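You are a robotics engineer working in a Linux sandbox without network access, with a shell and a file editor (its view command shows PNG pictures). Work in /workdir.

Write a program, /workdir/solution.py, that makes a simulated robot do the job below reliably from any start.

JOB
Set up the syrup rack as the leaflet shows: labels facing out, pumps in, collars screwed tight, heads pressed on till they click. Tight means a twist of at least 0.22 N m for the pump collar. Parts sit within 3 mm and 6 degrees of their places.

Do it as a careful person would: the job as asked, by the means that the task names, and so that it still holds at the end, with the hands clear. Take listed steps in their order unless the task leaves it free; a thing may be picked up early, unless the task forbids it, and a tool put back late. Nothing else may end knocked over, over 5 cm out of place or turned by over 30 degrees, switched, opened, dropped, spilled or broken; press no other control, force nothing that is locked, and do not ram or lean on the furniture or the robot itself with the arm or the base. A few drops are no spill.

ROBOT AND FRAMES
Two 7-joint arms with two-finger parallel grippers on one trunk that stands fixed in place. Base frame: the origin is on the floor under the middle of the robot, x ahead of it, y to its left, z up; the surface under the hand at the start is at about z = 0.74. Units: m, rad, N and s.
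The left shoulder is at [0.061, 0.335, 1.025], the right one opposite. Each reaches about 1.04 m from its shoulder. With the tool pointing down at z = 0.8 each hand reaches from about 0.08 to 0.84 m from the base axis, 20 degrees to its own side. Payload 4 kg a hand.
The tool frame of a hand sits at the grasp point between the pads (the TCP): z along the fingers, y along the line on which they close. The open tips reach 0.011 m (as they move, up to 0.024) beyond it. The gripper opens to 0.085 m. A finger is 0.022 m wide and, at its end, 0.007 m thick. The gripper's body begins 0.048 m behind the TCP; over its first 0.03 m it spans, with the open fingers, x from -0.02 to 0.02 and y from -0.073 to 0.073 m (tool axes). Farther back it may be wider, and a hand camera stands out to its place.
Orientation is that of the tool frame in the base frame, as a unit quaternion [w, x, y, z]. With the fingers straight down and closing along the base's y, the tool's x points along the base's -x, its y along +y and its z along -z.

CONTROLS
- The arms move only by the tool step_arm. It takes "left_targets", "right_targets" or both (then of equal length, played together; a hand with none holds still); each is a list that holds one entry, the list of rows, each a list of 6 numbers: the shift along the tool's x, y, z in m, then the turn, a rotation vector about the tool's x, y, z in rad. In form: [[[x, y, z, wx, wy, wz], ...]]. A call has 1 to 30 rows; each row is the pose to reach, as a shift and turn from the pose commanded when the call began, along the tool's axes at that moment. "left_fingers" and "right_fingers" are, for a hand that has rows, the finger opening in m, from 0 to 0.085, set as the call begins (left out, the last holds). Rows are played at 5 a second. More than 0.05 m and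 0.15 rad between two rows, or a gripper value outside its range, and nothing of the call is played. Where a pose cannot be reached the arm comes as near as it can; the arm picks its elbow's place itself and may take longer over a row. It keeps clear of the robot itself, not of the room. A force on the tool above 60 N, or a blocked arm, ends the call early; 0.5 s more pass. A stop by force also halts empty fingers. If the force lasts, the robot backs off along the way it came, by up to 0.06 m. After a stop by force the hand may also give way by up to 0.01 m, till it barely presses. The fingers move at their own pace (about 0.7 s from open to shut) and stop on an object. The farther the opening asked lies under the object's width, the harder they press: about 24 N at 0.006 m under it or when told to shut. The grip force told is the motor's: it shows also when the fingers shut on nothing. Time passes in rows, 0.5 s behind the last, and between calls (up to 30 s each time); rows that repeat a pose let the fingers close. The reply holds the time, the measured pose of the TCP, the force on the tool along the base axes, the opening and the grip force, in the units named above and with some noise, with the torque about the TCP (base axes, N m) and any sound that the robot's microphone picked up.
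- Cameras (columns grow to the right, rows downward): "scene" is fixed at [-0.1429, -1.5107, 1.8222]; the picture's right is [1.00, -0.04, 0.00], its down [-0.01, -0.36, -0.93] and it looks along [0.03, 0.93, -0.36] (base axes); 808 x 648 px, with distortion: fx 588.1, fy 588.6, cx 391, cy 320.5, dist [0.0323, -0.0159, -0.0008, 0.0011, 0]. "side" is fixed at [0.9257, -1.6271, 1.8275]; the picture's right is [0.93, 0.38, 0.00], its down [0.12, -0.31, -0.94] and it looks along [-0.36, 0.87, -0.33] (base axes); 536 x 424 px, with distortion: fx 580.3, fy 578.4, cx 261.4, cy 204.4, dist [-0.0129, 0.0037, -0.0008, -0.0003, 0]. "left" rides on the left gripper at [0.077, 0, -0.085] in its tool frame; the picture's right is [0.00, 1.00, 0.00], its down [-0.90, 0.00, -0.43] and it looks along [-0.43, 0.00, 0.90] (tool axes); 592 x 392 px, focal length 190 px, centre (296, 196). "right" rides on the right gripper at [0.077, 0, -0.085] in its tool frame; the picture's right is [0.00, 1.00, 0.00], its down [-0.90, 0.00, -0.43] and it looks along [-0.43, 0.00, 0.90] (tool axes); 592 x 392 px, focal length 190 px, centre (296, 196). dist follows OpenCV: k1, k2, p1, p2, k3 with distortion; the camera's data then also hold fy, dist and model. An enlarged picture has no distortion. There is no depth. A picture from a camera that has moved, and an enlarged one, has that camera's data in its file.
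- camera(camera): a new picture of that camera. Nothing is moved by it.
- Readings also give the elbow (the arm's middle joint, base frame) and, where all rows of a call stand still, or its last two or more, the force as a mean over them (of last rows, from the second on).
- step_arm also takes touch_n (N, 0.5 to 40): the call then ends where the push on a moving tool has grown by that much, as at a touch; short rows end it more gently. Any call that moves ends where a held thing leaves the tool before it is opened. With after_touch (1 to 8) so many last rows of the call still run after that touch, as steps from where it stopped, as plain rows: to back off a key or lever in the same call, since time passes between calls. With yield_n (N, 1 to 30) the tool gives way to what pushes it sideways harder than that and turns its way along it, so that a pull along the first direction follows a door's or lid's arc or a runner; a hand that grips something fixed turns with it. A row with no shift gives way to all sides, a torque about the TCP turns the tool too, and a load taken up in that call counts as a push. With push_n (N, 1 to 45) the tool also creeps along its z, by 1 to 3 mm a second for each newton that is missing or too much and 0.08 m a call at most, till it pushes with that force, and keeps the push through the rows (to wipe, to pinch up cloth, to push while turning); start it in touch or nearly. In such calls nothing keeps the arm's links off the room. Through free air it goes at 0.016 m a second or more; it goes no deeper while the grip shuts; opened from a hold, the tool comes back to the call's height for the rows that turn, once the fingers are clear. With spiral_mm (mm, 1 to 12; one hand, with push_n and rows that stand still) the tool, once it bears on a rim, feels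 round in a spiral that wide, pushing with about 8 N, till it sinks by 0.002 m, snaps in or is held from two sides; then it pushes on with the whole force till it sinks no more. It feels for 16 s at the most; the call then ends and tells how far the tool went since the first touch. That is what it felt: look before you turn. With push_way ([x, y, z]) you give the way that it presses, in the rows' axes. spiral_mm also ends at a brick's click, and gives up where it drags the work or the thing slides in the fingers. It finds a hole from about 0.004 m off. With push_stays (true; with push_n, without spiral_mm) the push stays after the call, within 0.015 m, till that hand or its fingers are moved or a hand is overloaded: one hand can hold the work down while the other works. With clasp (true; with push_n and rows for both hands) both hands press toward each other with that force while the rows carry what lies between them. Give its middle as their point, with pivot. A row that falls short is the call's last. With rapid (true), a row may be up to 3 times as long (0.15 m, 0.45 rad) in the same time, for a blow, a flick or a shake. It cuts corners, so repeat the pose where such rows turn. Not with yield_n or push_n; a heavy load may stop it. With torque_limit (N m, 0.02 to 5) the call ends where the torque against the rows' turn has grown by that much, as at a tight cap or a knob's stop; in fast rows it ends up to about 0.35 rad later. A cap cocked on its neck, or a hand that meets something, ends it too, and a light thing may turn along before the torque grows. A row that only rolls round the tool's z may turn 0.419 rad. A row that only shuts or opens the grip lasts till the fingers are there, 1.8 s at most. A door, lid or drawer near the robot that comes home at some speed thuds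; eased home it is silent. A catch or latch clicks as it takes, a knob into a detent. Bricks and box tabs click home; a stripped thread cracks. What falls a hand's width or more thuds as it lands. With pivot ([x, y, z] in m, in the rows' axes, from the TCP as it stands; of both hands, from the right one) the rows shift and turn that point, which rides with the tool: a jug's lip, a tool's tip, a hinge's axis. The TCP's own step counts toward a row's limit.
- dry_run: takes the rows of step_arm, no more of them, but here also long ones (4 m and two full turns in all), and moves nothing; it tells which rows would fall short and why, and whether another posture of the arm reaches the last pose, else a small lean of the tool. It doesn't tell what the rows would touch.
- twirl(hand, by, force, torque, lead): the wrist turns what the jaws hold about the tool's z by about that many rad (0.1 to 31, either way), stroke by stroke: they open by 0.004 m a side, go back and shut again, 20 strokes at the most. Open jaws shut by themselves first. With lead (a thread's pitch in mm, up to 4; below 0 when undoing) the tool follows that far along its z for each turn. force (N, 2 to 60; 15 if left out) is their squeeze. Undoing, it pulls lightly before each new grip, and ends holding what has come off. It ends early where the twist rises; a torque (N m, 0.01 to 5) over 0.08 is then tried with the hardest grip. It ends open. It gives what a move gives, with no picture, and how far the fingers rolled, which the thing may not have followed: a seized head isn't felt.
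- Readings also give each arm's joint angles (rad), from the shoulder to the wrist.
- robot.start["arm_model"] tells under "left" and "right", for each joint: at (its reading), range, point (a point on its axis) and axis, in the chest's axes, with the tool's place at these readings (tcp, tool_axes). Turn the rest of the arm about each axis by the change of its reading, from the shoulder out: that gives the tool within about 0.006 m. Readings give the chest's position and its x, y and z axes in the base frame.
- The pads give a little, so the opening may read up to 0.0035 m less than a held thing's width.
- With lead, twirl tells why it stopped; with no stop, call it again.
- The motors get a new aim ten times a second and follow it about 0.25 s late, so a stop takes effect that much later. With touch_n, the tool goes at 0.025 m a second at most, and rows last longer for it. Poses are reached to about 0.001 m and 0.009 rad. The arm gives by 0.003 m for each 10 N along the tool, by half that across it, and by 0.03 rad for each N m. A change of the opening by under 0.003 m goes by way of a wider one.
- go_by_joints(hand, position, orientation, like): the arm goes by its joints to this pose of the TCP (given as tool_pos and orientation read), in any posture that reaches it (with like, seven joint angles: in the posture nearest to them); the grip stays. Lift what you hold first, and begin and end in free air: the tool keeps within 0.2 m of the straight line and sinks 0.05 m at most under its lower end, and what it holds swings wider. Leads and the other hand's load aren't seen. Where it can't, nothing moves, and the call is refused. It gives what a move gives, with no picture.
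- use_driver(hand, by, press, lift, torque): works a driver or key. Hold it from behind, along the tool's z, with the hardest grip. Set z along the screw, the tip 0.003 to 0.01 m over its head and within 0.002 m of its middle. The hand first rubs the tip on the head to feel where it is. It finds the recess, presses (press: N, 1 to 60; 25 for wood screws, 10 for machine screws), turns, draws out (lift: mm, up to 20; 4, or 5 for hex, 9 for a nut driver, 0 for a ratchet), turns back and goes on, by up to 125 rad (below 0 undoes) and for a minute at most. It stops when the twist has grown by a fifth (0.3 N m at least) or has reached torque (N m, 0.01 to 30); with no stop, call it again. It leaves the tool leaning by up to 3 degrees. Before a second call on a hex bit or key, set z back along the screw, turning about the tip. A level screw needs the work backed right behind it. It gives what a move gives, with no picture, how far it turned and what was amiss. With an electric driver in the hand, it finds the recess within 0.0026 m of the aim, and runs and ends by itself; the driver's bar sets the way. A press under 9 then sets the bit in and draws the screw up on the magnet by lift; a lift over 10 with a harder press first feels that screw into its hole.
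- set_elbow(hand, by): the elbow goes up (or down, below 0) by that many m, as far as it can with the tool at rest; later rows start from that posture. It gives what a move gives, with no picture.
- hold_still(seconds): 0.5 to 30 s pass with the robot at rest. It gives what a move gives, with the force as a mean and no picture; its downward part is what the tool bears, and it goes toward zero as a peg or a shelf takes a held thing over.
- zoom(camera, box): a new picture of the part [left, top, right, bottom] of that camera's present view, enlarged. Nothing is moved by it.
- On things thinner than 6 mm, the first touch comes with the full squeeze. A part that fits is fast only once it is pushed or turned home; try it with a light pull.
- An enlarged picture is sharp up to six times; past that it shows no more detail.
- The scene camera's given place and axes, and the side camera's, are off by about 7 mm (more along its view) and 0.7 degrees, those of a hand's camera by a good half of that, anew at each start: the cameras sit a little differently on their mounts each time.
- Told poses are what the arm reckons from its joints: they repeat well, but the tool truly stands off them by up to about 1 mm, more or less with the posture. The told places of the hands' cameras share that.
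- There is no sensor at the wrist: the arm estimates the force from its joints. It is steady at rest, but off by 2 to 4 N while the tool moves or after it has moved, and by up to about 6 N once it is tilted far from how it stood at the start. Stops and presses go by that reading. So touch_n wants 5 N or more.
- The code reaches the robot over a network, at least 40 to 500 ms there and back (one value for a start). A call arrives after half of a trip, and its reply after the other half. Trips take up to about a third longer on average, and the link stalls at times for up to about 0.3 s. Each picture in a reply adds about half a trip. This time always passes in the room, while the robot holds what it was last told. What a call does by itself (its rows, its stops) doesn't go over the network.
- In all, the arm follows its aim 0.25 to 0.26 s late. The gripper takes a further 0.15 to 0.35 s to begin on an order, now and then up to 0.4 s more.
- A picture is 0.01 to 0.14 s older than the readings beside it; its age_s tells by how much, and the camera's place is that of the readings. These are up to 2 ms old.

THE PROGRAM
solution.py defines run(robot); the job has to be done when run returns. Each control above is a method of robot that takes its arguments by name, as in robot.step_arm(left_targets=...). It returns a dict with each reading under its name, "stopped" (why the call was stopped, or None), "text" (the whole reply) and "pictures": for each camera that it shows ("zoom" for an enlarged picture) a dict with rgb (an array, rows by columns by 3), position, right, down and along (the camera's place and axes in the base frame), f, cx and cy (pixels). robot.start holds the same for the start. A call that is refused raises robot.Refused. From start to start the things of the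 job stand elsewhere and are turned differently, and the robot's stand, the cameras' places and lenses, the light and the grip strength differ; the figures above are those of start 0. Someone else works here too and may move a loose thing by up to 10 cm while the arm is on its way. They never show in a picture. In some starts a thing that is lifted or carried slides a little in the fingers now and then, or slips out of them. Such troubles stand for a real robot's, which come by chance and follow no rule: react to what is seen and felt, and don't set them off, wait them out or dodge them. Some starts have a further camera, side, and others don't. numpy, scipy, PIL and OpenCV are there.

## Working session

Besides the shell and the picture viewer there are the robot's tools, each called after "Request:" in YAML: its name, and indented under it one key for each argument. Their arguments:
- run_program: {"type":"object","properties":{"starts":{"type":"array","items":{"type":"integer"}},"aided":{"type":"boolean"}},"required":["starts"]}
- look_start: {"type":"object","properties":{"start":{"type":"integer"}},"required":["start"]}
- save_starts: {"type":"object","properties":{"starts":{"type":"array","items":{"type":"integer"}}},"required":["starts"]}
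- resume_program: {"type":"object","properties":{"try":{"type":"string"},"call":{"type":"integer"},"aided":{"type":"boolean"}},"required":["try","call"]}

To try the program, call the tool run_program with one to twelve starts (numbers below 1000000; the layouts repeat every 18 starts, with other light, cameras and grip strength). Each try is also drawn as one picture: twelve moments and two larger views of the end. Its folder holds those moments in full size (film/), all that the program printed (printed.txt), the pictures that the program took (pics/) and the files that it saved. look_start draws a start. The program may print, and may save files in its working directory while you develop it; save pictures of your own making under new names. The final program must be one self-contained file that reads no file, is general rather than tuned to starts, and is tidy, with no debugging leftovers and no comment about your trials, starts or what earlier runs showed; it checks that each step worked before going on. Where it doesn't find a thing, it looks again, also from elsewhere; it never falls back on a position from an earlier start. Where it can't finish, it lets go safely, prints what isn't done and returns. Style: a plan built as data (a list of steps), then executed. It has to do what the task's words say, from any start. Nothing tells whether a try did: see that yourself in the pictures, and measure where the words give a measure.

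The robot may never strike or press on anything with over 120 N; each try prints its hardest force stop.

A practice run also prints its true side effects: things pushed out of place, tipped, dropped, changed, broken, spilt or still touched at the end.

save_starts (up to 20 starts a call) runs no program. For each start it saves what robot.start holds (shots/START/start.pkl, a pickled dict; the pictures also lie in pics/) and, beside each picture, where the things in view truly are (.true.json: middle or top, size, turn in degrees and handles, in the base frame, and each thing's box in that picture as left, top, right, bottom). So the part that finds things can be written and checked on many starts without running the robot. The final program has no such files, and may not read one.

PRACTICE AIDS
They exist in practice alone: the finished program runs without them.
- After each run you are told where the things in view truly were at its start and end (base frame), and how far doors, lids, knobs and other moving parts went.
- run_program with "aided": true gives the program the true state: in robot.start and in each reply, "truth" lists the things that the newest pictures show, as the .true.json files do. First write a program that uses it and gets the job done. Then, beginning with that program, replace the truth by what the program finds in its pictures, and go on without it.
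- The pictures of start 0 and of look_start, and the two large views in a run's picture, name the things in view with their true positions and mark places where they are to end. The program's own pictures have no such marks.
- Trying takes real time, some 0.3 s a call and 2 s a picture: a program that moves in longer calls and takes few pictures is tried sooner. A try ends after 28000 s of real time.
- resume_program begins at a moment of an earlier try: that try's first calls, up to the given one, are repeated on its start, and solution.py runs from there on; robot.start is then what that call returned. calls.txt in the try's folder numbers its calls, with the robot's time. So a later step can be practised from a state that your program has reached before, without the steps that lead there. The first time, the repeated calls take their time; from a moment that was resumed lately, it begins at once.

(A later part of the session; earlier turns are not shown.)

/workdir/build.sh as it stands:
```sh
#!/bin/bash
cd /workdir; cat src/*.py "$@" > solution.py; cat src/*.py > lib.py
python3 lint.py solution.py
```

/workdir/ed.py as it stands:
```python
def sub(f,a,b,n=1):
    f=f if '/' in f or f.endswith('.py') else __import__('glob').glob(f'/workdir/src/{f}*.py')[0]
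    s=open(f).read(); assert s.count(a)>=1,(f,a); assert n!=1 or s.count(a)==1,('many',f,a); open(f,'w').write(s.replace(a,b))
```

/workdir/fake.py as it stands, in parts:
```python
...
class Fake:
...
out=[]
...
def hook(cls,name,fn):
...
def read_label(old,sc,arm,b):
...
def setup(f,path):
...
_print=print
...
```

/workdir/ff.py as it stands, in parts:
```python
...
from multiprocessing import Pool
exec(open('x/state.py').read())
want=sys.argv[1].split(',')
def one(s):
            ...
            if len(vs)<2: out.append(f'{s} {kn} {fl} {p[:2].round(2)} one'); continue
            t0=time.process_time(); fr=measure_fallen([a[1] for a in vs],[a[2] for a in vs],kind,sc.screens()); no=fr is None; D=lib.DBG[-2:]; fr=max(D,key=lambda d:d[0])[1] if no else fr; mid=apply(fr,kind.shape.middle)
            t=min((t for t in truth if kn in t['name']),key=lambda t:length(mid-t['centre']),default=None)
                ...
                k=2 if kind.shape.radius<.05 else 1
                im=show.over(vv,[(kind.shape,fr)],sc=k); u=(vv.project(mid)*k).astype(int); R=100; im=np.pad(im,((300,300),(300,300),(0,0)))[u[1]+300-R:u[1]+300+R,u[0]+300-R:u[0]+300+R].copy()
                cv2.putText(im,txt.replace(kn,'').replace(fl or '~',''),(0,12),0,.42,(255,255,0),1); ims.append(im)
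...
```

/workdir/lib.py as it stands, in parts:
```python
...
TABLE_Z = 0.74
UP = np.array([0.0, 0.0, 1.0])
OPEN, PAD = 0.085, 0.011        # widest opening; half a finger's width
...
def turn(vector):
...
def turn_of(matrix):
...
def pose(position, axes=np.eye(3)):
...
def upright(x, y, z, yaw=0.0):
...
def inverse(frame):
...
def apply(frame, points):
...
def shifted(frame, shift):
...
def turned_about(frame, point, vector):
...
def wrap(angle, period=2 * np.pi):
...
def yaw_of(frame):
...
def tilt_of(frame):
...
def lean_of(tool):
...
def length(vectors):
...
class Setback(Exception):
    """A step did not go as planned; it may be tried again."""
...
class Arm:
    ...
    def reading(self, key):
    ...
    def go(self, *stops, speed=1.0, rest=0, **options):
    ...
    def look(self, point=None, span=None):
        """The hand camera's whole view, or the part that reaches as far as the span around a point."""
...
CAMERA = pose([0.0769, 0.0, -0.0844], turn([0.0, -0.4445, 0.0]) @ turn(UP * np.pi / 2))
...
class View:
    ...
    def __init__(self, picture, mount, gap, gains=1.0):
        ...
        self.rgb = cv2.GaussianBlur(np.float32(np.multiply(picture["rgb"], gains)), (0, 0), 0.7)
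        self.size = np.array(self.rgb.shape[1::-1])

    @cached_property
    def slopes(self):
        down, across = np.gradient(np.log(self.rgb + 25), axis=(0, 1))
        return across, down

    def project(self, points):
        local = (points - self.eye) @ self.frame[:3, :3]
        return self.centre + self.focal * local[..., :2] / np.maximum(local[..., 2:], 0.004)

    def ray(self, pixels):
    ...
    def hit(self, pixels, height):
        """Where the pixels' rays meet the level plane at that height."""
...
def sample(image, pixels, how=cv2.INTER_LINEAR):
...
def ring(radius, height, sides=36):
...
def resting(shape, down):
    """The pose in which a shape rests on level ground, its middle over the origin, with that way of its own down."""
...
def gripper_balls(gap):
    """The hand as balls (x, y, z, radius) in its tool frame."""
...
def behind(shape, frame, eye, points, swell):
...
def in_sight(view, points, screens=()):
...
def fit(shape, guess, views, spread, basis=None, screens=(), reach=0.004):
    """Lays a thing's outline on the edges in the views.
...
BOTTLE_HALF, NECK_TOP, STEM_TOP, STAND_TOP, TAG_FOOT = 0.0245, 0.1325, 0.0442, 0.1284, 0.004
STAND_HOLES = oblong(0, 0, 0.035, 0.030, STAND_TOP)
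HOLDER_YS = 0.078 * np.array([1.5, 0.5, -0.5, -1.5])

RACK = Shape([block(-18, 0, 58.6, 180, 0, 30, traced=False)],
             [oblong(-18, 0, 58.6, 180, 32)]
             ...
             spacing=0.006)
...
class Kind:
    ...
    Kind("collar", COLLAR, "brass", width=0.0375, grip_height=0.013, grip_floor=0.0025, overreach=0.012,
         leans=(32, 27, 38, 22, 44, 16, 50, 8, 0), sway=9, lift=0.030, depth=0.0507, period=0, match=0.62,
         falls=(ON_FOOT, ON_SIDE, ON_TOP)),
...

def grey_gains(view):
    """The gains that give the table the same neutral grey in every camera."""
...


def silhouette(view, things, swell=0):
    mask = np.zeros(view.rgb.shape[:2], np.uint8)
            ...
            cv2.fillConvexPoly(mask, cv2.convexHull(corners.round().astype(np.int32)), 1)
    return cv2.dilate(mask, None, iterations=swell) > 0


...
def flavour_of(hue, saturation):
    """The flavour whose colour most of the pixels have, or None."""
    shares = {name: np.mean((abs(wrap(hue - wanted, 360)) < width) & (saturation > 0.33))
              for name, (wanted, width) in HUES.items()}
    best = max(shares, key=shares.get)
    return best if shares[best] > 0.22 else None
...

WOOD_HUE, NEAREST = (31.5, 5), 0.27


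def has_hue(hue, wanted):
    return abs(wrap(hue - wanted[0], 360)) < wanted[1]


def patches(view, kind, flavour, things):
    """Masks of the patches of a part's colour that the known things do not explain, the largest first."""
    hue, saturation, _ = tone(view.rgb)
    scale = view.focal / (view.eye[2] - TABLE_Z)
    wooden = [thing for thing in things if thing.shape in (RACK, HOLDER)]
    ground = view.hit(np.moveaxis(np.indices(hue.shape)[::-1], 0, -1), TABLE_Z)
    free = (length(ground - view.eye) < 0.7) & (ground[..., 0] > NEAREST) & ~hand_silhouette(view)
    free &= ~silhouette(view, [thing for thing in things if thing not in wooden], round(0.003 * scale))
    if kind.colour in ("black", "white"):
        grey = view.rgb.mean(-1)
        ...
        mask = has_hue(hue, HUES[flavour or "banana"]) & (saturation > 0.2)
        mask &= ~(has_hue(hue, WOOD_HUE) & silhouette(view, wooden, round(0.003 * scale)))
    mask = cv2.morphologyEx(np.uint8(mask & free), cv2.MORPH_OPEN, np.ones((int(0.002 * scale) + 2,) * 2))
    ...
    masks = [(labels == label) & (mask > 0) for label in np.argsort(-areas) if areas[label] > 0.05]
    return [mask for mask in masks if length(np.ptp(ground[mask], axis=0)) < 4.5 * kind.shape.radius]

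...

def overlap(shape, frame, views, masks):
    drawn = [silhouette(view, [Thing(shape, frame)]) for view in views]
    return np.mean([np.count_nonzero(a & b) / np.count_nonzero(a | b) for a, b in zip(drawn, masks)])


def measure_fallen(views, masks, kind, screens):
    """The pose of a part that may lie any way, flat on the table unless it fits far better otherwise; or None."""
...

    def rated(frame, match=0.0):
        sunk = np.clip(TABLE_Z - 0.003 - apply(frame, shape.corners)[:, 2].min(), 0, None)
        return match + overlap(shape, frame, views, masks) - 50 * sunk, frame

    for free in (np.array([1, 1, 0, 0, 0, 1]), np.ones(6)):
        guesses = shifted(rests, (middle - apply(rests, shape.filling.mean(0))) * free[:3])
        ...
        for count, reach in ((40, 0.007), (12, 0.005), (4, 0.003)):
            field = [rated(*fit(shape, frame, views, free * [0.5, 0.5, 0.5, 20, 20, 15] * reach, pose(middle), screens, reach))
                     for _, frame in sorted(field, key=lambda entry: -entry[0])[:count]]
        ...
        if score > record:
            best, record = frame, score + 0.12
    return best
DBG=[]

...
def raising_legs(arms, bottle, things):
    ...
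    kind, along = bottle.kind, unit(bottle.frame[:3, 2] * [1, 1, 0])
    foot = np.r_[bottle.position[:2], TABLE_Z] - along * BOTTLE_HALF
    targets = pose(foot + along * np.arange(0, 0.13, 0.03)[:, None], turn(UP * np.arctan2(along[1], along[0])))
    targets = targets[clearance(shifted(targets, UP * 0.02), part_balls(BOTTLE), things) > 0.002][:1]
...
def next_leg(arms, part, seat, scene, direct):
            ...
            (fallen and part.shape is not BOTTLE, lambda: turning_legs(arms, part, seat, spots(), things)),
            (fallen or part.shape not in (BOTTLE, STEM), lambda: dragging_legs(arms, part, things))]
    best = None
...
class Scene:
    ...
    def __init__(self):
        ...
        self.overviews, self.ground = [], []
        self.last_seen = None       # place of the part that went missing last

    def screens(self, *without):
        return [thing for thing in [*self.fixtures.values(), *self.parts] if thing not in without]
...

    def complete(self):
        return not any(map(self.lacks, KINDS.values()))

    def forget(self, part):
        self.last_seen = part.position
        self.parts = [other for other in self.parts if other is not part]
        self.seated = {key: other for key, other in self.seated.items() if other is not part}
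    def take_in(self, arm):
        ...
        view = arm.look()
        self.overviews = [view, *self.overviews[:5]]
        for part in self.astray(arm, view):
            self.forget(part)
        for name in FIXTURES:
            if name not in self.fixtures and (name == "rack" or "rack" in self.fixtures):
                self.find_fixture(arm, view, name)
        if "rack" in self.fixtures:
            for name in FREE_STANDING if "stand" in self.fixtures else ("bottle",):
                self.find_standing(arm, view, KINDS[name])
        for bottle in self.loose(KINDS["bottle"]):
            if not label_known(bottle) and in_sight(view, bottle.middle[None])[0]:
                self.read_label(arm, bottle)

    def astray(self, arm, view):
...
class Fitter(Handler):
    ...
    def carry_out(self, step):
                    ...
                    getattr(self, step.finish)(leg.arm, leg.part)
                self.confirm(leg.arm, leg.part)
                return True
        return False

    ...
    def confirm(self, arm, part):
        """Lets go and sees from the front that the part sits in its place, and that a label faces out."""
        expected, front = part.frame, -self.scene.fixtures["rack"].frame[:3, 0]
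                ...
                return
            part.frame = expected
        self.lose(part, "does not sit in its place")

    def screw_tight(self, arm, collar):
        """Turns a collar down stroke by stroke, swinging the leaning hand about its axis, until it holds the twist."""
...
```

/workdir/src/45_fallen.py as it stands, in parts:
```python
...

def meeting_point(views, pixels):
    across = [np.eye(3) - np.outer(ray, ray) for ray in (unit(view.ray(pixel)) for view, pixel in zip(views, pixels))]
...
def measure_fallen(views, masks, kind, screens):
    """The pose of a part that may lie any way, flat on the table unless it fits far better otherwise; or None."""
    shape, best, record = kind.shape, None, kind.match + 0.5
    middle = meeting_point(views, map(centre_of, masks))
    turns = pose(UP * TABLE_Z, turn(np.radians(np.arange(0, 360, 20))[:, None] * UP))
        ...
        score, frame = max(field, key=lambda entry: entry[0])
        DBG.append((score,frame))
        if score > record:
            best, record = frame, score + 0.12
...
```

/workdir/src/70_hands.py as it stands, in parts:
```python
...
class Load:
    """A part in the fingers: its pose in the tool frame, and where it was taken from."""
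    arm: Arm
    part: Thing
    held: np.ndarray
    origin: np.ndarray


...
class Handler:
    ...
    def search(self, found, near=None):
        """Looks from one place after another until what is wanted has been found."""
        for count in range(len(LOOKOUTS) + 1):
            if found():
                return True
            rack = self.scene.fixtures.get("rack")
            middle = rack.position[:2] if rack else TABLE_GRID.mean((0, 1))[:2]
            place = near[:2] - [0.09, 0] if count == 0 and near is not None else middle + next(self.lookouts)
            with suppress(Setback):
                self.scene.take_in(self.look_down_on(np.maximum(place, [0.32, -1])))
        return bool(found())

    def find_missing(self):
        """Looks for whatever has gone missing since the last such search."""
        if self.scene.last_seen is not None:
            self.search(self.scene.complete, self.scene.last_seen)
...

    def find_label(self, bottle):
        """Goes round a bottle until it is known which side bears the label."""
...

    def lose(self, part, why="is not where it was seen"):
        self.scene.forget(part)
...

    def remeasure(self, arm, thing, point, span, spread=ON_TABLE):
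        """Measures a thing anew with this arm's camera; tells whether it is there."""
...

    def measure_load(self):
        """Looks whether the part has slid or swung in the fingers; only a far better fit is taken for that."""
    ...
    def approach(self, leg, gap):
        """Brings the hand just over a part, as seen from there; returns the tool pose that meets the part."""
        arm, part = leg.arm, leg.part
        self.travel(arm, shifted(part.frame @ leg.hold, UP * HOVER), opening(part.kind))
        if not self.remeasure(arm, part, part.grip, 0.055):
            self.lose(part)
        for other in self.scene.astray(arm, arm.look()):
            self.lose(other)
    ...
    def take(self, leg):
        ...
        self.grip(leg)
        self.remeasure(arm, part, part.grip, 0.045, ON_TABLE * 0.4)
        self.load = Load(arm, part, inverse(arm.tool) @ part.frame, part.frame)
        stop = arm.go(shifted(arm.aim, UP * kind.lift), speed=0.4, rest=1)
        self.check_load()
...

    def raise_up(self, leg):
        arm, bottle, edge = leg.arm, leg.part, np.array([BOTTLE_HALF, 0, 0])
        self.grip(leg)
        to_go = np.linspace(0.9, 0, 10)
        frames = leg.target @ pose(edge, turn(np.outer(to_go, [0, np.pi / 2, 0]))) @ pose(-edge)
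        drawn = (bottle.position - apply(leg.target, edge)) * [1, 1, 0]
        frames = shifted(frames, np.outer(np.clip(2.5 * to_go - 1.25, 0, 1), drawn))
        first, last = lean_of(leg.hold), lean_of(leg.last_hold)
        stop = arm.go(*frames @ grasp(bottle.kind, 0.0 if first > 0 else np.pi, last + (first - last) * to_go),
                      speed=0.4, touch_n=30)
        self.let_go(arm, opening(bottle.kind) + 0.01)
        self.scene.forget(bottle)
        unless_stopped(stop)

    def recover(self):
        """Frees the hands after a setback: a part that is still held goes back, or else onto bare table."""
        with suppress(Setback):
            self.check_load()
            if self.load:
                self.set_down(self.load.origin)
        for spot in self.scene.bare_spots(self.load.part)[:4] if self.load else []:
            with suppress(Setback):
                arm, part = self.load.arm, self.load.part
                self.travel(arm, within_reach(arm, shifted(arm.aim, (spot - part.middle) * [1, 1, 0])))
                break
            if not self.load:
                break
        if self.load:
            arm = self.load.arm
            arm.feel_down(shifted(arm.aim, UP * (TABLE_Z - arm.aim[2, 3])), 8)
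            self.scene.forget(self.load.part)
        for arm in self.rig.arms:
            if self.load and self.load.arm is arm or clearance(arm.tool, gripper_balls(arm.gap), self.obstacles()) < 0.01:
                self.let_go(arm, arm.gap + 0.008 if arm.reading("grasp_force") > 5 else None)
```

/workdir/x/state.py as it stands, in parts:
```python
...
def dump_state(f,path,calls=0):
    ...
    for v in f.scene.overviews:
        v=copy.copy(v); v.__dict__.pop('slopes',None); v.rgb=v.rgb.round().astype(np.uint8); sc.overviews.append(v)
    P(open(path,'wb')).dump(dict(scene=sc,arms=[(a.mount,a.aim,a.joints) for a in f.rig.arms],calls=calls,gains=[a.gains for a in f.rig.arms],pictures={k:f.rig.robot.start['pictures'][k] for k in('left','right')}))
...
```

View /workdir/v/a.png

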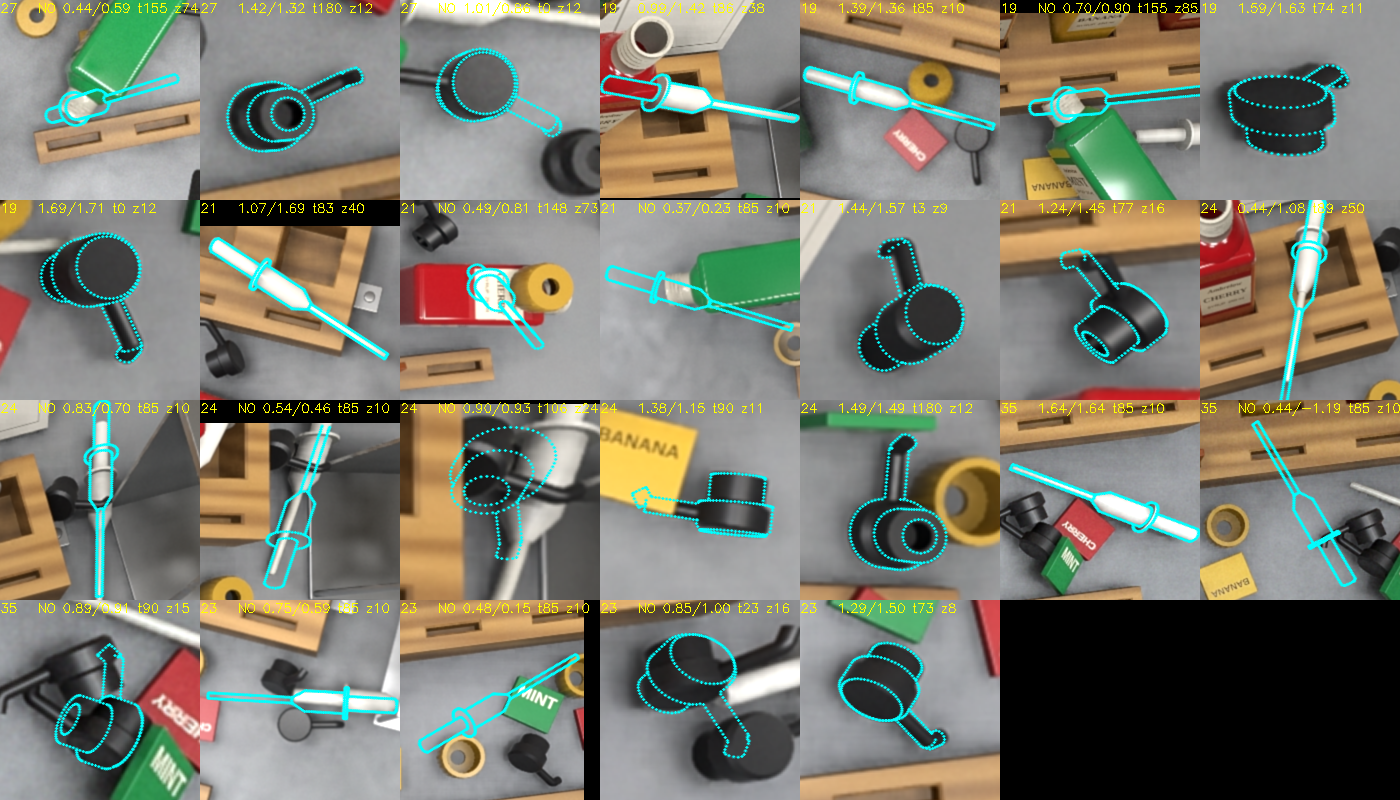

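```bash
cd /workdir && python3 - <<'E'
from ed import sub
sub('45','''def patches(view, kind, flavour, things):
    """Masks of the patches of a part's colour that the known things do not explain, the largest first."""
    hue, saturation, _ = tone(view.rgb)
    scale = view.focal / (view.eye[2] - TABLE_Z)
    wooden = [thing for thing in things if thing.shape in (RACK, HOLDER)]
    ground = view.hit(np.moveaxis(np.indices(hue.shape)[::-1], 0, -1), TABLE_Z)
    free = (length(ground - view.eye) < 0.7) & (ground[..., 0] > NEAREST) & ~hand_silhouette(view)
    free &= ~silhouette(view, [thing for thing in things if thing not in wooden], round(0.003 * scale))
''','''def open_ground(view, things):
    """The pixels that show the table or the wood on it, but for what has fallen there."""
    hidden = hand_silhouette(view) | silhouette(view, [thing for thing in things if thing.shape not in WOODEN], 0.003)
    return ~hidden & (length(view.ground - view.eye) < 0.7) & (view.ground[..., 0] > NEAREST)


def patches(view, kind, flavour, things):
    """Masks of the patches of a part's colour that the known things do not explain, the largest first."""
    (hue, saturation, _), free, scale = tone(view.rgb), open_ground(view, things), view.scale
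''')
sub('45',"silhouette(view, wooden, round(0.003 * scale)))","silhouette(view, [thing for thing in things if thing.shape in WOODEN], 0.003))")
sub('45',"ground[mask]","view.ground[mask]")
sub('45','WOOD_HUE, NEAREST = (31.5, 5), 0.27','''WOODEN, WOOD_HUE, NEAREST = (RACK, HOLDER), (31.5, 5), 0.27
LETTERING = np.stack(np.meshgrid([0.0], np.linspace(-0.016, 0.016, 50), np.linspace(0.025, 0.032, 8)), -1)[:, 0]''')
sub('45','''def has_hue(hue, wanted):
    return abs(wrap(hue - wanted[0], 360)) < wanted[1]


''','')
sub('40','''def grey_gains(''','''def has_hue(hue, wanted):
    return abs(wrap(hue - wanted[0], 360)) < wanted[1]


def grey_gains(''')
sub('40','''    shares = {name: np.mean((abs(wrap(hue - wanted, 360)) < width) & (saturation > 0.33))
              for name, (wanted, width) in HUES.items()}
''','''    shares = {name: np.mean(has_hue(hue, wanted) & (saturation > 0.33)) for name, wanted in HUES.items()}
''')
sub('40',"def silhouette(view, things, swell=0):","def silhouette(view, things, swell=0.0):")
sub('40',"iterations=swell)","iterations=round(swell * view.scale))")
sub('20','''        self.size = np.array(self.rgb.shape[1::-1])
''','''        self.size = np.array(self.rgb.shape[1::-1])

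    @property
    def scale(self):
        """Pixels to a metre on the table."""
        return self.focal / (self.eye[2] - TABLE_Z)

    @cached_property
    def ground(self):
        return self.hit(np.indices(self.size).T, TABLE_Z)
''')
sub('45','''def overlap(shape, frame, views, masks):
    drawn = [silhouette(view, [Thing(shape, frame)]) for view in views]
    return np.mean([np.count_nonzero(a & b) / np.count_nonzero(a | b) for a, b in zip(drawn, masks)])


def measure_fallen(views, masks, kind, screens):''','''def lettering_up(view, frame):
    """A tag's pose, turned over if its lettering shows at the other end."""
    face = LETTERING + [0.003 * np.sign(apply(inverse(frame), view.eye)[0]), 0, 0]
    return max(frame, turned_about(frame, apply(frame, TAG.middle), np.pi * frame[:3, 0]),
               key=lambda option: abs(np.diff(sample(view.rgb, view.project(apply(option, face))), axis=0)).sum())


def measure_fallen(views, masks, kind, things):''')
sub('45','''
    def rated(frame, match=0.0):
        sunk = np.clip(TABLE_Z - 0.003 - apply(frame, shape.corners)[:, 2].min(), 0, None)
        return match + overlap(shape, frame, views, masks) - 50 * sunk, frame
''','''    grounds = [open_ground(view, things) for view in views]

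    def sunk(frame):
        return max(TABLE_Z - apply(frame, shape.corners)[:, 2].min(), 0)

    def rated(frame, match=0.0):
        drawn = [silhouette(view, [Thing(shape, frame)]) & ground for view, ground in zip(views, grounds)]
        overlap = np.mean([np.count_nonzero(a & b) / np.count_nonzero(a | b) for a, b in zip(drawn, masks)])
        return match + overlap - 50 * max(sunk(frame) - 0.003, 0), frame
''')
sub('45',"pose(middle), screens, reach))","pose(middle), things, reach))")
sub('45','''            best, record = frame, score + 0.12
    return best
''','''            best, record = shifted(frame, UP * sunk(frame)), score + 0.12
    return lettering_up(views[-1], best) if shape is TAG and best is not None else best
''')
sub('ff.py',"kind,sc.screens()); no","kind,sc.obstacles()); no")
sub('ff.py',"im=show.over(vv,[(kind.shape,fr)],sc=k);","im=show.over(vv,[(kind.shape,fr)],sc=k); cv2.circle(im,tuple((vv.project(apply(fr,UP*kind.shape.corners[:,2].max()))*k).astype(int).tolist()),4,(255,0,255),-1);")
sub('x/state.py',"v.__dict__.pop('slopes',None);","v.__dict__.pop('slopes',None); v.__dict__.pop('ground',None);")
E
./build.sh; time OMP_NUM_THREADS=1 python3 ff.py tag,bottle | grep -v " one$" | grep -v "NO.*| - "
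```

```text
27 tag cherry 1.23/1.37 t98 z9 | err [-1.  0.  2.] tilt 90 2s
27 tag mint 1.41/1.61 t105 z10 | err [-1.  1.  2.] tilt 99 2s
19 tag caramel 1.64/1.77 t86 z4 | err [-1.  0.  1.] tilt 90 2s
19 tag banana 1.20/0.97 t90 z3 | - 2s
19 tag banana 1.21/1.19 t90 z3 | - 2s
19 tag banana 1.22/1.24 t90 z3 | - 2s
19 tag cherry 1.78/1.81 t90 z3 | err [-1.  1.  0.] tilt 90 2s
19 tag mint 1.75/1.78 t90 z3 | err [-0. -0. -2.] tilt 86 2s
21 bottle mint 1.66/1.64 t90 z25 | err [ 1.  0. -0.] tilt 90 2s
21 tag caramel 1.16/1.82 t17 z22 | err [-0.  1. -1.] tilt 17 2s
21 tag banana 0.89/1.25 t82 z51 | - 2s
21 tag banana 0.67/1.19 t129 z44 | - 2s
21 tag banana 1.13/1.13 t90 z3 | - 2s
21 tag banana 1.41/1.49 t0 z19 | err [ 0.  2. -4.] tilt 0 2s
21 tag mint 1.67/1.71 t90 z3 | err [-1. -0.  0.] tilt 90 2s
24 tag banana 1.84/1.83 t90 z3 | err [ 0. -2. -6.] tilt 90 2s
24 tag banana 1.18/1.19 t90 z3 | - 2s
24 tag banana 1.09/1.18 t72 z18 | - 2s
24 tag cherry 1.48/1.82 t89 z15 | err [-2. -2.  0.] tilt 90 2s
24 tag mint 1.61/1.64 t0 z19 | err [-1. -1.  0.] tilt 0 2s
35 tag banana 1.23/1.24 t90 z3 | - 2s
35 tag cherry 1.59/1.62 t90 z3 | err [ 1. -1.  0.] tilt 90 2s
35 tag mint 1.20/1.64 t90 z17 | err [ 0. -1.  1.] tilt 90 2s
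23 tag banana 1.74/1.82 t90 z3 | err [0. 0. 0.] tilt 90 2s
23 tag banana 1.15/1.21 t90 z3 | - 2s
23 tag banana 1.22/1.19 t90 z3 | - 2s
23 tag cherry 1.63/1.76 t90 z4 | err [-0.  0.  1.] tilt 90 2s
23 tag mint 1.48/1.63 t92 z4 | err [-1.  1.  1.] tilt 90 2s
real	0m56.872s
user	1m38.145s
sys	0m0.332s
```

View /workdir/v/a.png

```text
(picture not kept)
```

```bash
cd /workdir
python3 - <<'E'
from ed import sub
sub('45','''    shape, best, record = kind.shape, None, kind.match + 0.5
''','''    shape, best, record = kind.shape, None, kind.match + 0.55
''')
sub('45',"return match + overlap - 50 * max(sunk(frame) - 0.003, 0), frame","return match + overlap - 0.5 * (match < kind.match) - 50 * max(sunk(frame) - 0.003, 0), frame")
sub('45',"        DBG.append((score,frame))\n","")
sub('45',"DBG=[]\n","")
sub('45','''def meeting_point(''','''def place_of(view, mask, things):
    """Roughly where a patch lies: just over what its ray meets first."""
    points = view.hit(centre_of(mask), TABLE_Z + np.arange(0.06, 0.01, -0.005)[:, None])
    return points[max(np.cumprod(clearance(pose(points), np.array([[0, 0, 0, 0.007]]), things) > 0).sum() - 1, 0)]


def meeting_point(''')
# scene
sub('60','''        self.last_seen = None       # place of the part that went missing last
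''','''        self.last_seen = None       # place of the part that went missing last
        self.upset = set()          # kinds whose missing parts may lie any way up
''')
sub('60','''    def complete(self):
        return not any(map(self.lacks, KINDS.values()))

    def forget(self, part):
        self.last_seen = part.position
''','''    def missing(self):
        """Kind and flavour of each sort of part that is not all accounted for."""
        known = {(part.kind, part.flavour) for part in self.parts if part.flavour}
        return [(kind, flavour) for kind in filter(self.lacks, KINDS.values())
                for flavour in (HUES if kind.colour == "flavour" else [None]) if (kind, flavour) not in known]

    def complete(self):
        return not self.missing()

    def forget(self, part):
        self.last_seen, self.overviews = part.position, []
        self.upset.add(part.kind)
''')
sub('60','''        self.overviews = [view, *self.overviews[:5]]
        for part in self.astray(arm, view):
            self.forget(part)
''','''        for part in self.astray(arm, view):
            self.forget(part)
''')
sub('60','''        if "rack" in self.fixtures:
            for name in FREE_STANDING if "stand" in self.fixtures else ("bottle",):
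                self.find_standing(arm, view, KINDS[name])
        for bottle in self.loose(KINDS["bottle"]):
            if not label_known(bottle) and in_sight(view, bottle.middle[None])[0]:
                self.read_label(arm, bottle)
''','''        for kind in map(KINDS.get, FREE_STANDING if "rack" in self.fixtures else ()):
            if kind.shape is BOTTLE or "stand" in self.fixtures and kind not in self.upset:
                self.find_standing(arm, view, kind)
        for bottle in self.loose(KINDS["bottle"]):
            if bottle.posture == STANDING and not label_known(bottle) and in_sight(view, bottle.middle[None])[0]:
                self.read_label(arm, bottle)
        self.overviews = [view, *self.overviews[:5]]

    def traces(self):
        """Kind, flavour and place of each patch in the newest overview that may be a missing part."""
        view, things = self.overviews[0], self.obstacles()
        return [(kind, flavour, place_of(view, mask, things)) for kind, flavour in self.missing() if kind in self.upset
                for mask in patches(view, kind, flavour, things)[:3]]

    def share_in_sight(self, points, eye):
        return 1 - np.any([behind(thing.shape, thing.frame, eye, points, 0.004) for thing in self.obstacles()], 0).mean()
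''')
# hands
sub('70','''    """A part in the fingers: its pose in the tool frame, and where it was taken from."""
    arm: Arm
    part: Thing
    held: np.ndarray
    origin: np.ndarray
''','''    """A part in the fingers: its pose in the tool frame, where it was taken from and where it is bound."""
    arm: Arm
    part: Thing
    held: np.ndarray
    origin: np.ndarray
    target: np.ndarray
''')
sub('70','''        for count in range(len(LOOKOUTS) + 1):
            if found():
                return True
''','''        examined = []
        for count in range(len(LOOKOUTS) + 1):
            if found():
                return
''')
sub('70','''                self.scene.take_in(self.look_down_on(np.maximum(place, [0.32, -1])))
        return bool(found())
''','''                self.scene.take_in(self.look_down_on(np.maximum(place, [0.32, -1])))
                for kind, flavour, point in self.scene.traces():
                    if (kind, flavour) in self.scene.missing() and sum(length(point - other) < 0.04 for other in examined) < 2:
                        examined.append(point)
                        self.examine(kind, flavour, point)
''')
a=open('src/70_hands.py').read(); i=a.index('    def find_label'); j=a.index('    def lose(')
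a=a[:i]+'''    def go_round(self, point, worth, count):
        """Brings a camera to one place after another that shows a point, the most worthwhile first; yields its arm."""
        eyes = []
        for _ in range(count):
            options = [(cost - worth(eye, eyes), arm, tool, eye) for arm in self.rig.arms
                       for tool, cost in zip(*vantages(arm, point, self.obstacles()))
                       for eye in [apply(tool, CAMERA[:3, 3])] if all(length(eye - other) > 0.05 for other in eyes)]
            if not options:
                return
            _, arm, tool, eye = min(options, key=lambda option: option[0])
            eyes.append(eye)
            self.travel(arm, tool, OPEN)
            yield arm

    def examine(self, kind, flavour, point):
        """Looks from several sides at what may be a fallen part."""
        scene, views, masks, around = self.scene, [], [], point + ring(0.7 * kind.shape.radius, 0, 8)

        def worth(eye, eyes):
            return 5 * scene.share_in_sight(around, eye) + sum(10 * min(length(eye - last), 0.2) for last in eyes[-1:])

        for arm in self.go_round(point, worth, 4):
            view = arm.look(point, kind.shape.radius + 0.03)
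            found = patches(view, kind, flavour, scene.obstacles())
            if not found:
                return
            views, masks = [*views[-1:], view], [*masks[-1:], found[0]]
            frame = measure_fallen(views, masks, kind, scene.obstacles()) if len(views) > 1 else None
            if frame is not None:
                scene.add(Thing(kind.shape, frame, kind, flavour))
                return

    def find_label(self, bottle):
        """Goes round a bottle until it is known which side bears the label."""
        views = self.go_round(bottle.middle, lambda eye, _: 4 * self.scene.sides_in_doubt(bottle, eye), 6)
        while not label_known(bottle):
            arm = next(views, None)
            if arm is None or not self.scene.read_label(arm, bottle):
                self.lose(bottle)

'''+a[j:]
i=a.index('    def remeasure'); j=a.index('    def measure_load')
a=a[:i]+'''    def remeasure(self, arm, thing, point, span, spread=ON_TABLE, tilts=(0.0,)):
        """Measures a thing anew with this arm's camera; tells whether it is there."""
        view, screens, kind = arm.look(point, span), self.scene.screens(thing), thing.kind
        if kind and kind.round and thing.posture != LYING:
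            spread = spread * [1, 1, 1, 1, 1, 0]

        def settled(frame):
            for share in (1.0, 0.8, 0.8):
                before, (frame, match) = frame, fit(thing.shape, frame, [view], share * spread, pose(point), screens,
                                                    2.7 * share * spread[0])
                if match > 0.8 and length(turn_of((frame @ inverse(before))[:3, :3])) < 0.015:
                    break
            return frame, match

        frame, match = max((settled(thing.frame @ pose(np.zeros(3), turn([0, tilt, 0]))) for tilt in tilts),
                           key=lambda found: found[1])
        there = match > (kind.match if kind else 0.5) and (thing.shape is not STEM or recognise(view, kind, frame, screens))
        if there:
            thing.frame = frame
        return bool(there)

    def check_load(self):
        """Keeps track of the load. One that drops right over its origin or target is looked for there first."""
        load = self.load
        if load:
            part, part.frame = load.part, load.arm.tool @ load.held
            if load.arm.gap < part.kind.width * 0.6:
                self.load = None
                below = [frame for frame in (load.origin, load.target) if length((frame - part.frame)[:2, 3]) < 0.008]
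                if not below:
                    self.lose(part, "slipped out of the fingers")
                part.frame = below[0]
                raise Setback(f"the {part.kind.name} slipped straight down")

'''+a[j:]
open('src/70_hands.py','w').write(a)
sub('70','''            part, part.frame = load.part, load.arm.tool @ load.held
''','''            part = load.part
            part.frame = load.arm.tool @ load.held
''')
sub('70','''        arm, part = leg.arm, leg.part
        self.travel(arm, shifted(part.frame @ leg.hold, UP * HOVER), opening(part.kind))
        if not self.remeasure(arm, part, part.grip, 0.055):
            self.lose(part)
''','''        arm, part, axis = leg.arm, leg.part, leg.part.frame[:3, 2]
        self.travel(arm, shifted(part.frame @ leg.hold, UP * HOVER), opening(part.kind))
        tilts = (0.0, -TAG_PLAY, TAG_PLAY) if part.shape is TAG and tilt_of(part.frame) < 0.1 else (0.0,)
        if not self.remeasure(arm, part, part.grip, 0.055, tilts=tilts):
            self.lose(part)
        if length(part.frame[:3, 2] - axis) > 0.2:
            raise Setback(f"the {part.kind.name} is askew")
''')
sub('35',"HOLDER_YS = ","TAG_PLAY = 0.28             # a tag can tip over this far in the holder\nHOLDER_YS = ")
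sub('70','''        self.remeasure(arm, part, part.grip, 0.045, ON_TABLE * 0.4)
        self.load = Load(arm, part, inverse(arm.tool) @ part.frame, part.frame)
''','''        self.remeasure(arm, part, part.grip, 0.045, ON_TABLE * [0.4, 0.4, 0, 0, 0, 0.8])
        self.load = Load(arm, part, inverse(arm.tool) @ part.frame, part.frame, leg.target)
''')
sub('35',"sway=9, lift=0.030","sway=9, lift=0.058")
a=open('src/70_hands.py').read(); i=a.index('    def raise_up')
a=a[:i]+'''    def raise_up(self, leg):
        arm, bottle, edge = leg.arm, leg.part, np.array([BOTTLE_HALF, 0, 0])
        planned = bottle.frame
        self.grip(leg)
        target, to_go = bottle.frame @ inverse(planned) @ leg.target, np.linspace(0.9, 0, 10)
        frames = target @ pose(edge, turn(np.outer(to_go, [0, tilt_of(bottle.frame), 0]))) @ pose(-edge)
        drawn = (bottle.position - apply(target, edge)) * [1, 1, 0]
        frames = shifted(frames, np.outer(np.clip(2.5 * to_go - 1.25, 0, 1), drawn))
        first, last = lean_of(leg.hold), lean_of(leg.last_hold)
        self.load = Load(arm, bottle, inverse(leg.last_hold), target, target)
        arm.go(*frames @ grasp(bottle.kind, 0.0 if first > 0 else np.pi, last + (first - last) * to_go), speed=0.4, touch_n=30)
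        self.check_load()
        self.put_aside(right_here=target[2, 3] < TABLE_Z + 0.004)

    def put_aside(self, right_here=False):
        """Lowers the load onto bare table just as it hangs; it then has to be found anew."""
        arm, part = self.load.arm, self.load.part
        for spot in [] if right_here else sorted(self.scene.bare_spots(part)[:10], key=lambda spot: length(spot - part.middle)):
            over = within_reach(arm, shifted(arm.aim, (spot - part.middle) * [1, 1, 0] + UP * 0.02))
            if self.way_to(arm, over):
                self.move(arm, over)
                break
        self.lower(shifted(arm.aim, UP * (TABLE_Z - apply(part.frame, part.shape.corners)[:, 2].min())))
        self.scene.forget(part)
        self.let_go(arm, opening(part.kind) + 0.006)

    def recover(self):
        """Frees the hands after a setback: a part that is still held goes back, or else onto bare table."""
        for remedy in (self.check_load, lambda: self.set_down(self.load.origin), self.put_aside, lambda: self.put_aside(True)):
            with suppress(Setback):
                if self.load:
                    remedy()
        for arm in self.rig.arms:
            if clearance(arm.tool, gripper_balls(arm.gap), self.obstacles()) < 0.01:
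                self.let_go(arm, arm.gap + 0.008 if arm.reading("grasp_force") > 5 else None)
'''
open('src/70_hands.py','w').write(a)
sub('55','''    foot = np.r_[bottle.position[:2], TABLE_Z] - along * BOTTLE_HALF
''','''    foot = bottle.position - (along + UP * np.sin(tilt_of(bottle.frame))) * BOTTLE_HALF
''')
sub('55',"(fallen or part.shape not in (BOTTLE, STEM), lambda: dragging","(fallen or part.shape in (COLLAR, HEAD), lambda: dragging")
sub('80','''                self.confirm(leg.arm, leg.part)
                return True
''','''                in_place = self.confirm(leg.arm, leg.part)
                if in_place or step.finish:
                    return in_place
                self.lose(leg.part, "does not sit in its place")
''')
sub('80','''"""Lets go and sees from the front that the part sits in its place, and that a label faces out."""''','''"""Lets go and tells, as seen from the front, whether the part sits in its place with any label facing out."""''')
sub('80','''                return
            part.frame = expected
        self.lose(part, "does not sit in its place")
''','''                return True
            part.frame = expected
        return False
''')
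E
./build.sh; cat fake.py | head -60; cat fk.sh
```

```text
"""fake.py [-v] state.pkl ... : runs the plan on a kinematic robot with perfect perception"""
import sys,time,os
os.environ['OMP_NUM_THREADS']=os.environ['OPENBLAS_NUM_THREADS']='1'
exec(compile(open('lib.py').read(),'lib.py','exec')); exec(open('x/state.py').read())
V='-v' in sys.argv
class Fake:
    class Refused(Exception): pass
    def __init__(s): s.start=pickle.load(open('shots/0/start.pkl','rb')); s.r=dict(s.start); s.t=0; s.n=0; s.turn={}; s.grip={}
    def put(s,a,q):
        T=a.chain(q[None])[0][0]; s.r[a.name+'_joint angles']=q; s.r[a.name+'_tool_pos']=T[:3,3]; s.r[a.name+'_orientation']=np.roll(Rotation.from_matrix(T[:3,:3]).as_quat(),1); return T
    def go_by_joints(s,hand,position,orientation,like):
        a=s.arms[hand]; g=pose(position,Rotation.from_quat(np.roll(orientation,-1)).as_matrix()); q=np.array(like,float)
        tr,ok=a.follow(q,a.path([a.chain(q[None])[0][0],g],.5)[None]); s.cmd[hand]=s.put(a,tr[0,-1]); s.t+=5; log('J'+hand[0]); return dict(s.r)
    def hold_still(s,seconds): s.t+=seconds; return dict(s.r)
    def step_arm(s,**k):
        s.n+=1; s.r['heard']='snap' if 'push_n' in k else ''; s.r['stopped']=None
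        for h,a in s.arms.items():
            if h+'_targets' not in k: continue
            rows=np.array(k[h+'_targets'][0]); P=s.cmd[h]@pose(rows[:,:3],turn(rows[:,3:])); Q=np.r_[[s.cmd[h]],P]; D=inverse(Q[:-1])@Q[1:]; m=3 if k.get('rapid') else 1
            assert len(rows)<=30 and length(D[:,:3,3]).max()<.05*m and length(turn_of(D[:,:3,:3])).max()<.15*m,(length(D[:,:3,3]),length(turn_of(D[:,:3,:3])))
            s.t+=max(len(rows)*.2,length(D[:,:3,3]).sum()/.025*('touch_n' in k))+.9
            if h+'_fingers' in k:
                g=k[h+'_fingers']; s.t+=.6*(len(rows)==1); near=[p for p in s.f.scene.parts if length(apply(p.frame,UP*p.kind.grip_height)-s.cmd[h][:3,3])<.025 and g<p.kind.width]
                s.grip[h]=near[0] if near else None; s.grip[h]=max(near,key=lambda p:p.kind.width) if near else None; s.r[h+'_finger_gap']=s.grip[h].kind.width if near else g
            p=s.grip.get(h); s.r[h+'_torque']=[0,0,0]
            if p and p.shape is COLLAR and p in s.f.scene.seated.values():
                s.turn[p]=s.turn.get(p,0)-turn_of(Q[1:,:3,:3]@np.swapaxes(Q[:-1,:3,:3],1,2))[:,2].sum()
                if s.turn[p]>12.9: s.r[h+'_torque']=[0,0,.4]; s.r[h+'_finger_gap']=.0374+.0005*np.sin(12*s.turn[p])
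            tr,ok=a.follow(np.array(s.r[h+'_joint angles']),P[None])
            if not ok[0] and not k.get('rapid'): log('NOTKEPT',at(P[-1]),tr[0,-1].round(1))
            room=clearance(P,gripper_balls(s.r[h+'_finger_gap']),s.f.scene.obstacles(p)).min()
            if room<0: log('ROOM%.1f'%(room*1e3))
            s.put(a,tr[0,-1]); s.cmd[h]=P[-1]
        return dict(s.r)
out=[]
def log(*a):
    out.append(' '.join(map(str,a)))
def hook(cls,name,fn):
    old=getattr(cls,name); setattr(cls,name,lambda *a,**k:fn(old,*a,**k))
def read_label(old,sc,arm,b):
    eye=apply(arm.tool,CAMERA[:3,3]); b.true=getattr(b,'true',yaw_of(b.frame))
    for k in range(4):
        side=b.frame@upright(0,0,0,k*np.pi/2)
        if label_slant(side,eye)>.22: b.label_votes[k]+=1 if k==0 else -1
    return True
def lower(old,f,goal,*a,**k): f.load.arm.go(goal,speed=.15,touch_n=8); return 0.
hook(Scene,"astray",lambda *a:[]); hook(Scene,"label_in_front",lambda *a:True); hook(Arm,"look",lambda *a:None)
def take(old,f,leg,*a):
    if V or leg.cost>8 or leg.act!='seat': log(leg_text(leg))
    return old(f,leg,*a)
hook(Scene,'take_in',lambda *a:None); hook(Scene,'read_label',read_label); hook(Handler,'remeasure',lambda *a,**k:True); hook(Handler,'measure_load',lambda *a,**k:True)
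hook(Handler,'lower',lower); hook(Handler,'approach',take); hook(Setback,'__init__',lambda old,s,*a:(log('SETBACK',*a),old(s,*a))[1]); looks_bare=lambda *a:True
exec(open('x/fakemore.py').read()) if os.path.exists('x/fakemore.py') else 0
def setup(f,path):
    st=load_state(path); r=f.rig.robot; f.scene=st['scene']; r.f=f; r.arms={a.name:a for a in f.rig.arms}; r.cmd={}
    for a,(m,aim,q) in zip(f.rig.arms,st['arms']): a.aim=r.cmd[a.name]=r.put(a,q)
    f.rig.reply=dict(r.r); return f
_print=print
if __name__=='__main__':
  print=lambda *a:log(*a) if 'Not done' in str(a) else 0
#!/bin/bash
python3 fake.py runs/015_start{0,9}/s00.pkl runs/016_start{1,2,8}/s00.pkl runs/017_start{3,4,6}/s00.pkl > o1.txt 2>&1 & python3 fake.py runs/017_start{10,11,12,13,14,15,16}/s00.pkl > o2.txt 2>&1; wait; cat o1.txt o2.txt | grep -v "^   J[lr]\|bottle . cost 1" | sed -E 's/([0-9]\.[0-9]{3})[0-9]/\1/g; s/ 0.740 / /g; s/ t0.0//g; s/runs.0.._//; s/.s00.pkl//' | cut -c1-130
```

```bash
cd /workdir && sed -n '60,80p' fake.py; cat > fall.py <<'E'
"""fall.py kind count seed: offline recovery planning for randomly fallen parts"""
import sys
_n=__name__; __name__='x'; exec(open('fake.py').read()); __name__=_n
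print=lambda *a:0
kn,count,seed=sys.argv[1],int(sys.argv[2]),int(sys.argv[3]); kind=KINDS[kn]
def forget(old,sc,p):
    p.frame=upright(*p.position[:2],TABLE_Z,yaw_of(p.frame)); p.label_votes=np.array([1.,0,0,0])
hook(Scene,'forget',forget)
legs=[]
def take2(old,f,leg,*a): legs.append('%s%s:%.0f/%.0f'%(leg.arm.name[0],leg.act[:5],leg.cost,np.degrees(np.arccos(-leg.hold[2,2])*np.sign(lean_of(leg.hold))))); return old(f,leg,*a)
hook(Handler,'approach',take2)
for n in range(seed,seed+count):
    rng=np.random.default_rng(n); i=list(KINDS).index(kn)*4+rng.integers(4); s=rng.choice([4,7,10,11,12,15])
    f=setup(Fitter(Fake()),f'runs/017_start{s}/s{i:02d}.pkl'); sc=f.scene; step=PLAN[i]; sc.overviews=[0]
    part=sc.loose(kind,step.flavour)[0]; rack=sc.fixtures['rack'].position
    falls=[d for d in kind.falls if d!=ON_FOOT]
    while True:
        k=rng.integers(len(falls)); a=rng.uniform(); p=part.position*a+(1-a)*f.seat(step)[:3,3]+rng.normal(size=3)*.04
        on=abs(p[0]-rack[0]+.018)<.05 and abs(p[1]-rack[1])<.17
        fr=upright(p[0],p[1],TABLE_Z+.032*on,rng.uniform(0,7))@resting(kind.shape,falls[k])
        if clearance(shifted(fr,UP*.003),np.c_[np.r_[kind.shape.filling,kind.shape.corners],np.zeros(len(kind.shape.filling)+len(kind.shape.corners))],sc.obstacles(part))>0: break
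    part.frame=fr; del out[:]; del legs[:]; t0=time.time(); m=part.middle-rack
    ok=f.carry_out(step)
    _print(n,'ok ' if ok else 'BAD',f's{s}.{i} f{k} ({m[0]*1e3:.0f},{m[1]*1e3:.0f},{m[2]*1e3:.0f}) z>{np.degrees(np.arctan2(fr[1,2],fr[0,2])):.0f}',*legs[:7],*[o[:40] for o in out if o.startswith(('SET','ROOM','NOTK'))][:3],f'{time.time()-t0:.0f}s',flush=True)
E
(python3 fall.py bottle 10 0; python3 fall.py stem 10 0) > o1.txt 2>&1 & (python3 fall.py tag 12 0) > o2.txt 2>&1; wait; cat o1.txt o2.txt
```

```text
  print=lambda *a:log(*a) if 'Not done' in str(a) else 0
  for path in [a for a in sys.argv[1:] if a[0]!='-']:
    r=Fake(); del out[:]; t=time.process_time(); Handler.get_bearings=lambda f:setup(f,path); run(r)
    _print('==',path,'t=%d calls=%d cpu=%d'%(r.t,r.n,time.process_time()-t)); seen=[]
    for o in out:
        if o not in seen: _print('  ',o,'x%d'%out.count(o) if out.count(o)>1 else ''); seen.append(o)
0 ok  s11.3 f0 (-104,268,25) z>11 lraise:4/78 lseat:1/24 0s
1 ok  s11.1 f0 (-66,377,25) z>-58 ldrag:23/103 lraise:6/-90 lseat:2/24 ROOM-8.5 ROOM-9.5 ROOM-9.5 1s
2 ok  s7.3 f0 (-46,-117,57) z>-68 rdrag:17/-100 rraise:5/-58 lseat:2/30 ROOM-8.5 ROOM-9.5 ROOM-9.5 2s
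3 ok  s4.3 f0 (-262,197,25) z>-125 lraise:2/-34 lseat:3/36 0s
4 ok  s15.2 f0 (-82,396,25) z>-77 lraise:3/58 lseat:2/24 0s
5 ok  s12.2 f0 (-189,289,25) z>154 lraise:4/-66 lseat:3/24 0s
6 ok  s11.1 f0 (-139,171,25) z>132 lraise:3/-58 lseat:3/24 0s
7 ok  s11.3 f0 (-106,232,25) z>-10 lraise:6/90 lseat:1/24 0s
8 ok  s7.2 f0 (-4,49,57) z>170 lraise:6/-58 lstage:6/30 rseat:1/24 1s
9 ok  s15.1 f0 (-161,359,25) z>6 ldrag:16/101 lraise:3/66 rseat:1/30 ROOM-8.5 ROOM-9.5 ROOM-9.5 1s
0 ok  s11.7 f0 (-174,-239,10) z>-169 lseat:3/50 0s
1 ok  s11.5 f0 (-33,-219,10) z>-167 lseat:1/36 1s
2 ok  s7.7 f0 (-44,-221,10) z>163 rseat:5/50 0s
Traceback (most recent call last):
  File "/workdir/fall.py", line 15, in <module>
    part=sc.loose(kind,step.flavour)[0]; rack=sc.fixtures['rack'].position
         ~~~~~~~~~~~~~~~~~~~~~~~~~~~^^^
IndexError: list index out of range
0 ok  s11.19 f0 (-122,-39,3) z>-33 rstage:15/-90 lseat:3/50 1s
1 ok  s11.17 f0 (-174,145,3) z>-58 lseat:7/66 0s
2 ok  s7.19 f0 (-126,-172,3) z>-68 rstage:16/-90 lseat:3/50 1s
3 ok  s4.19 f0 (-148,-71,3) z>157 rseat:6/50 0s
4 ok  s15.18 f0 (-186,-142,3) z>2 rstage:12/78 lseat:3/50 1s
5 ok  s12.18 f0 (-159,-33,3) z>-98 rseat:5/50 0s
6 ok  s11.17 f0 (-113,126,3) z>4 rstage:18/-110 lseat:4/50 1s
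7 ok  s11.19 f0 (-137,-91,3) z>-153 lseat:4/50 0s
8 ok  s7.18 f0 (-276,-101,3) z>157 rseat:5/50 0s
9 ok  s15.17 f0 (-174,100,3) z>7 lstage:12/90 lseat:3/50 1s
10 ok  s15.19 f0 (-126,-82,3) z>55 rstage:15/78 lseat:2/50 1s
11 ok  s4.16 f0 (-116,56,3) z>-44 ldrag:19/100 rseat:6/66 ROOM-6.6 ROOM-6.1 ROOM-6.1 1s
```

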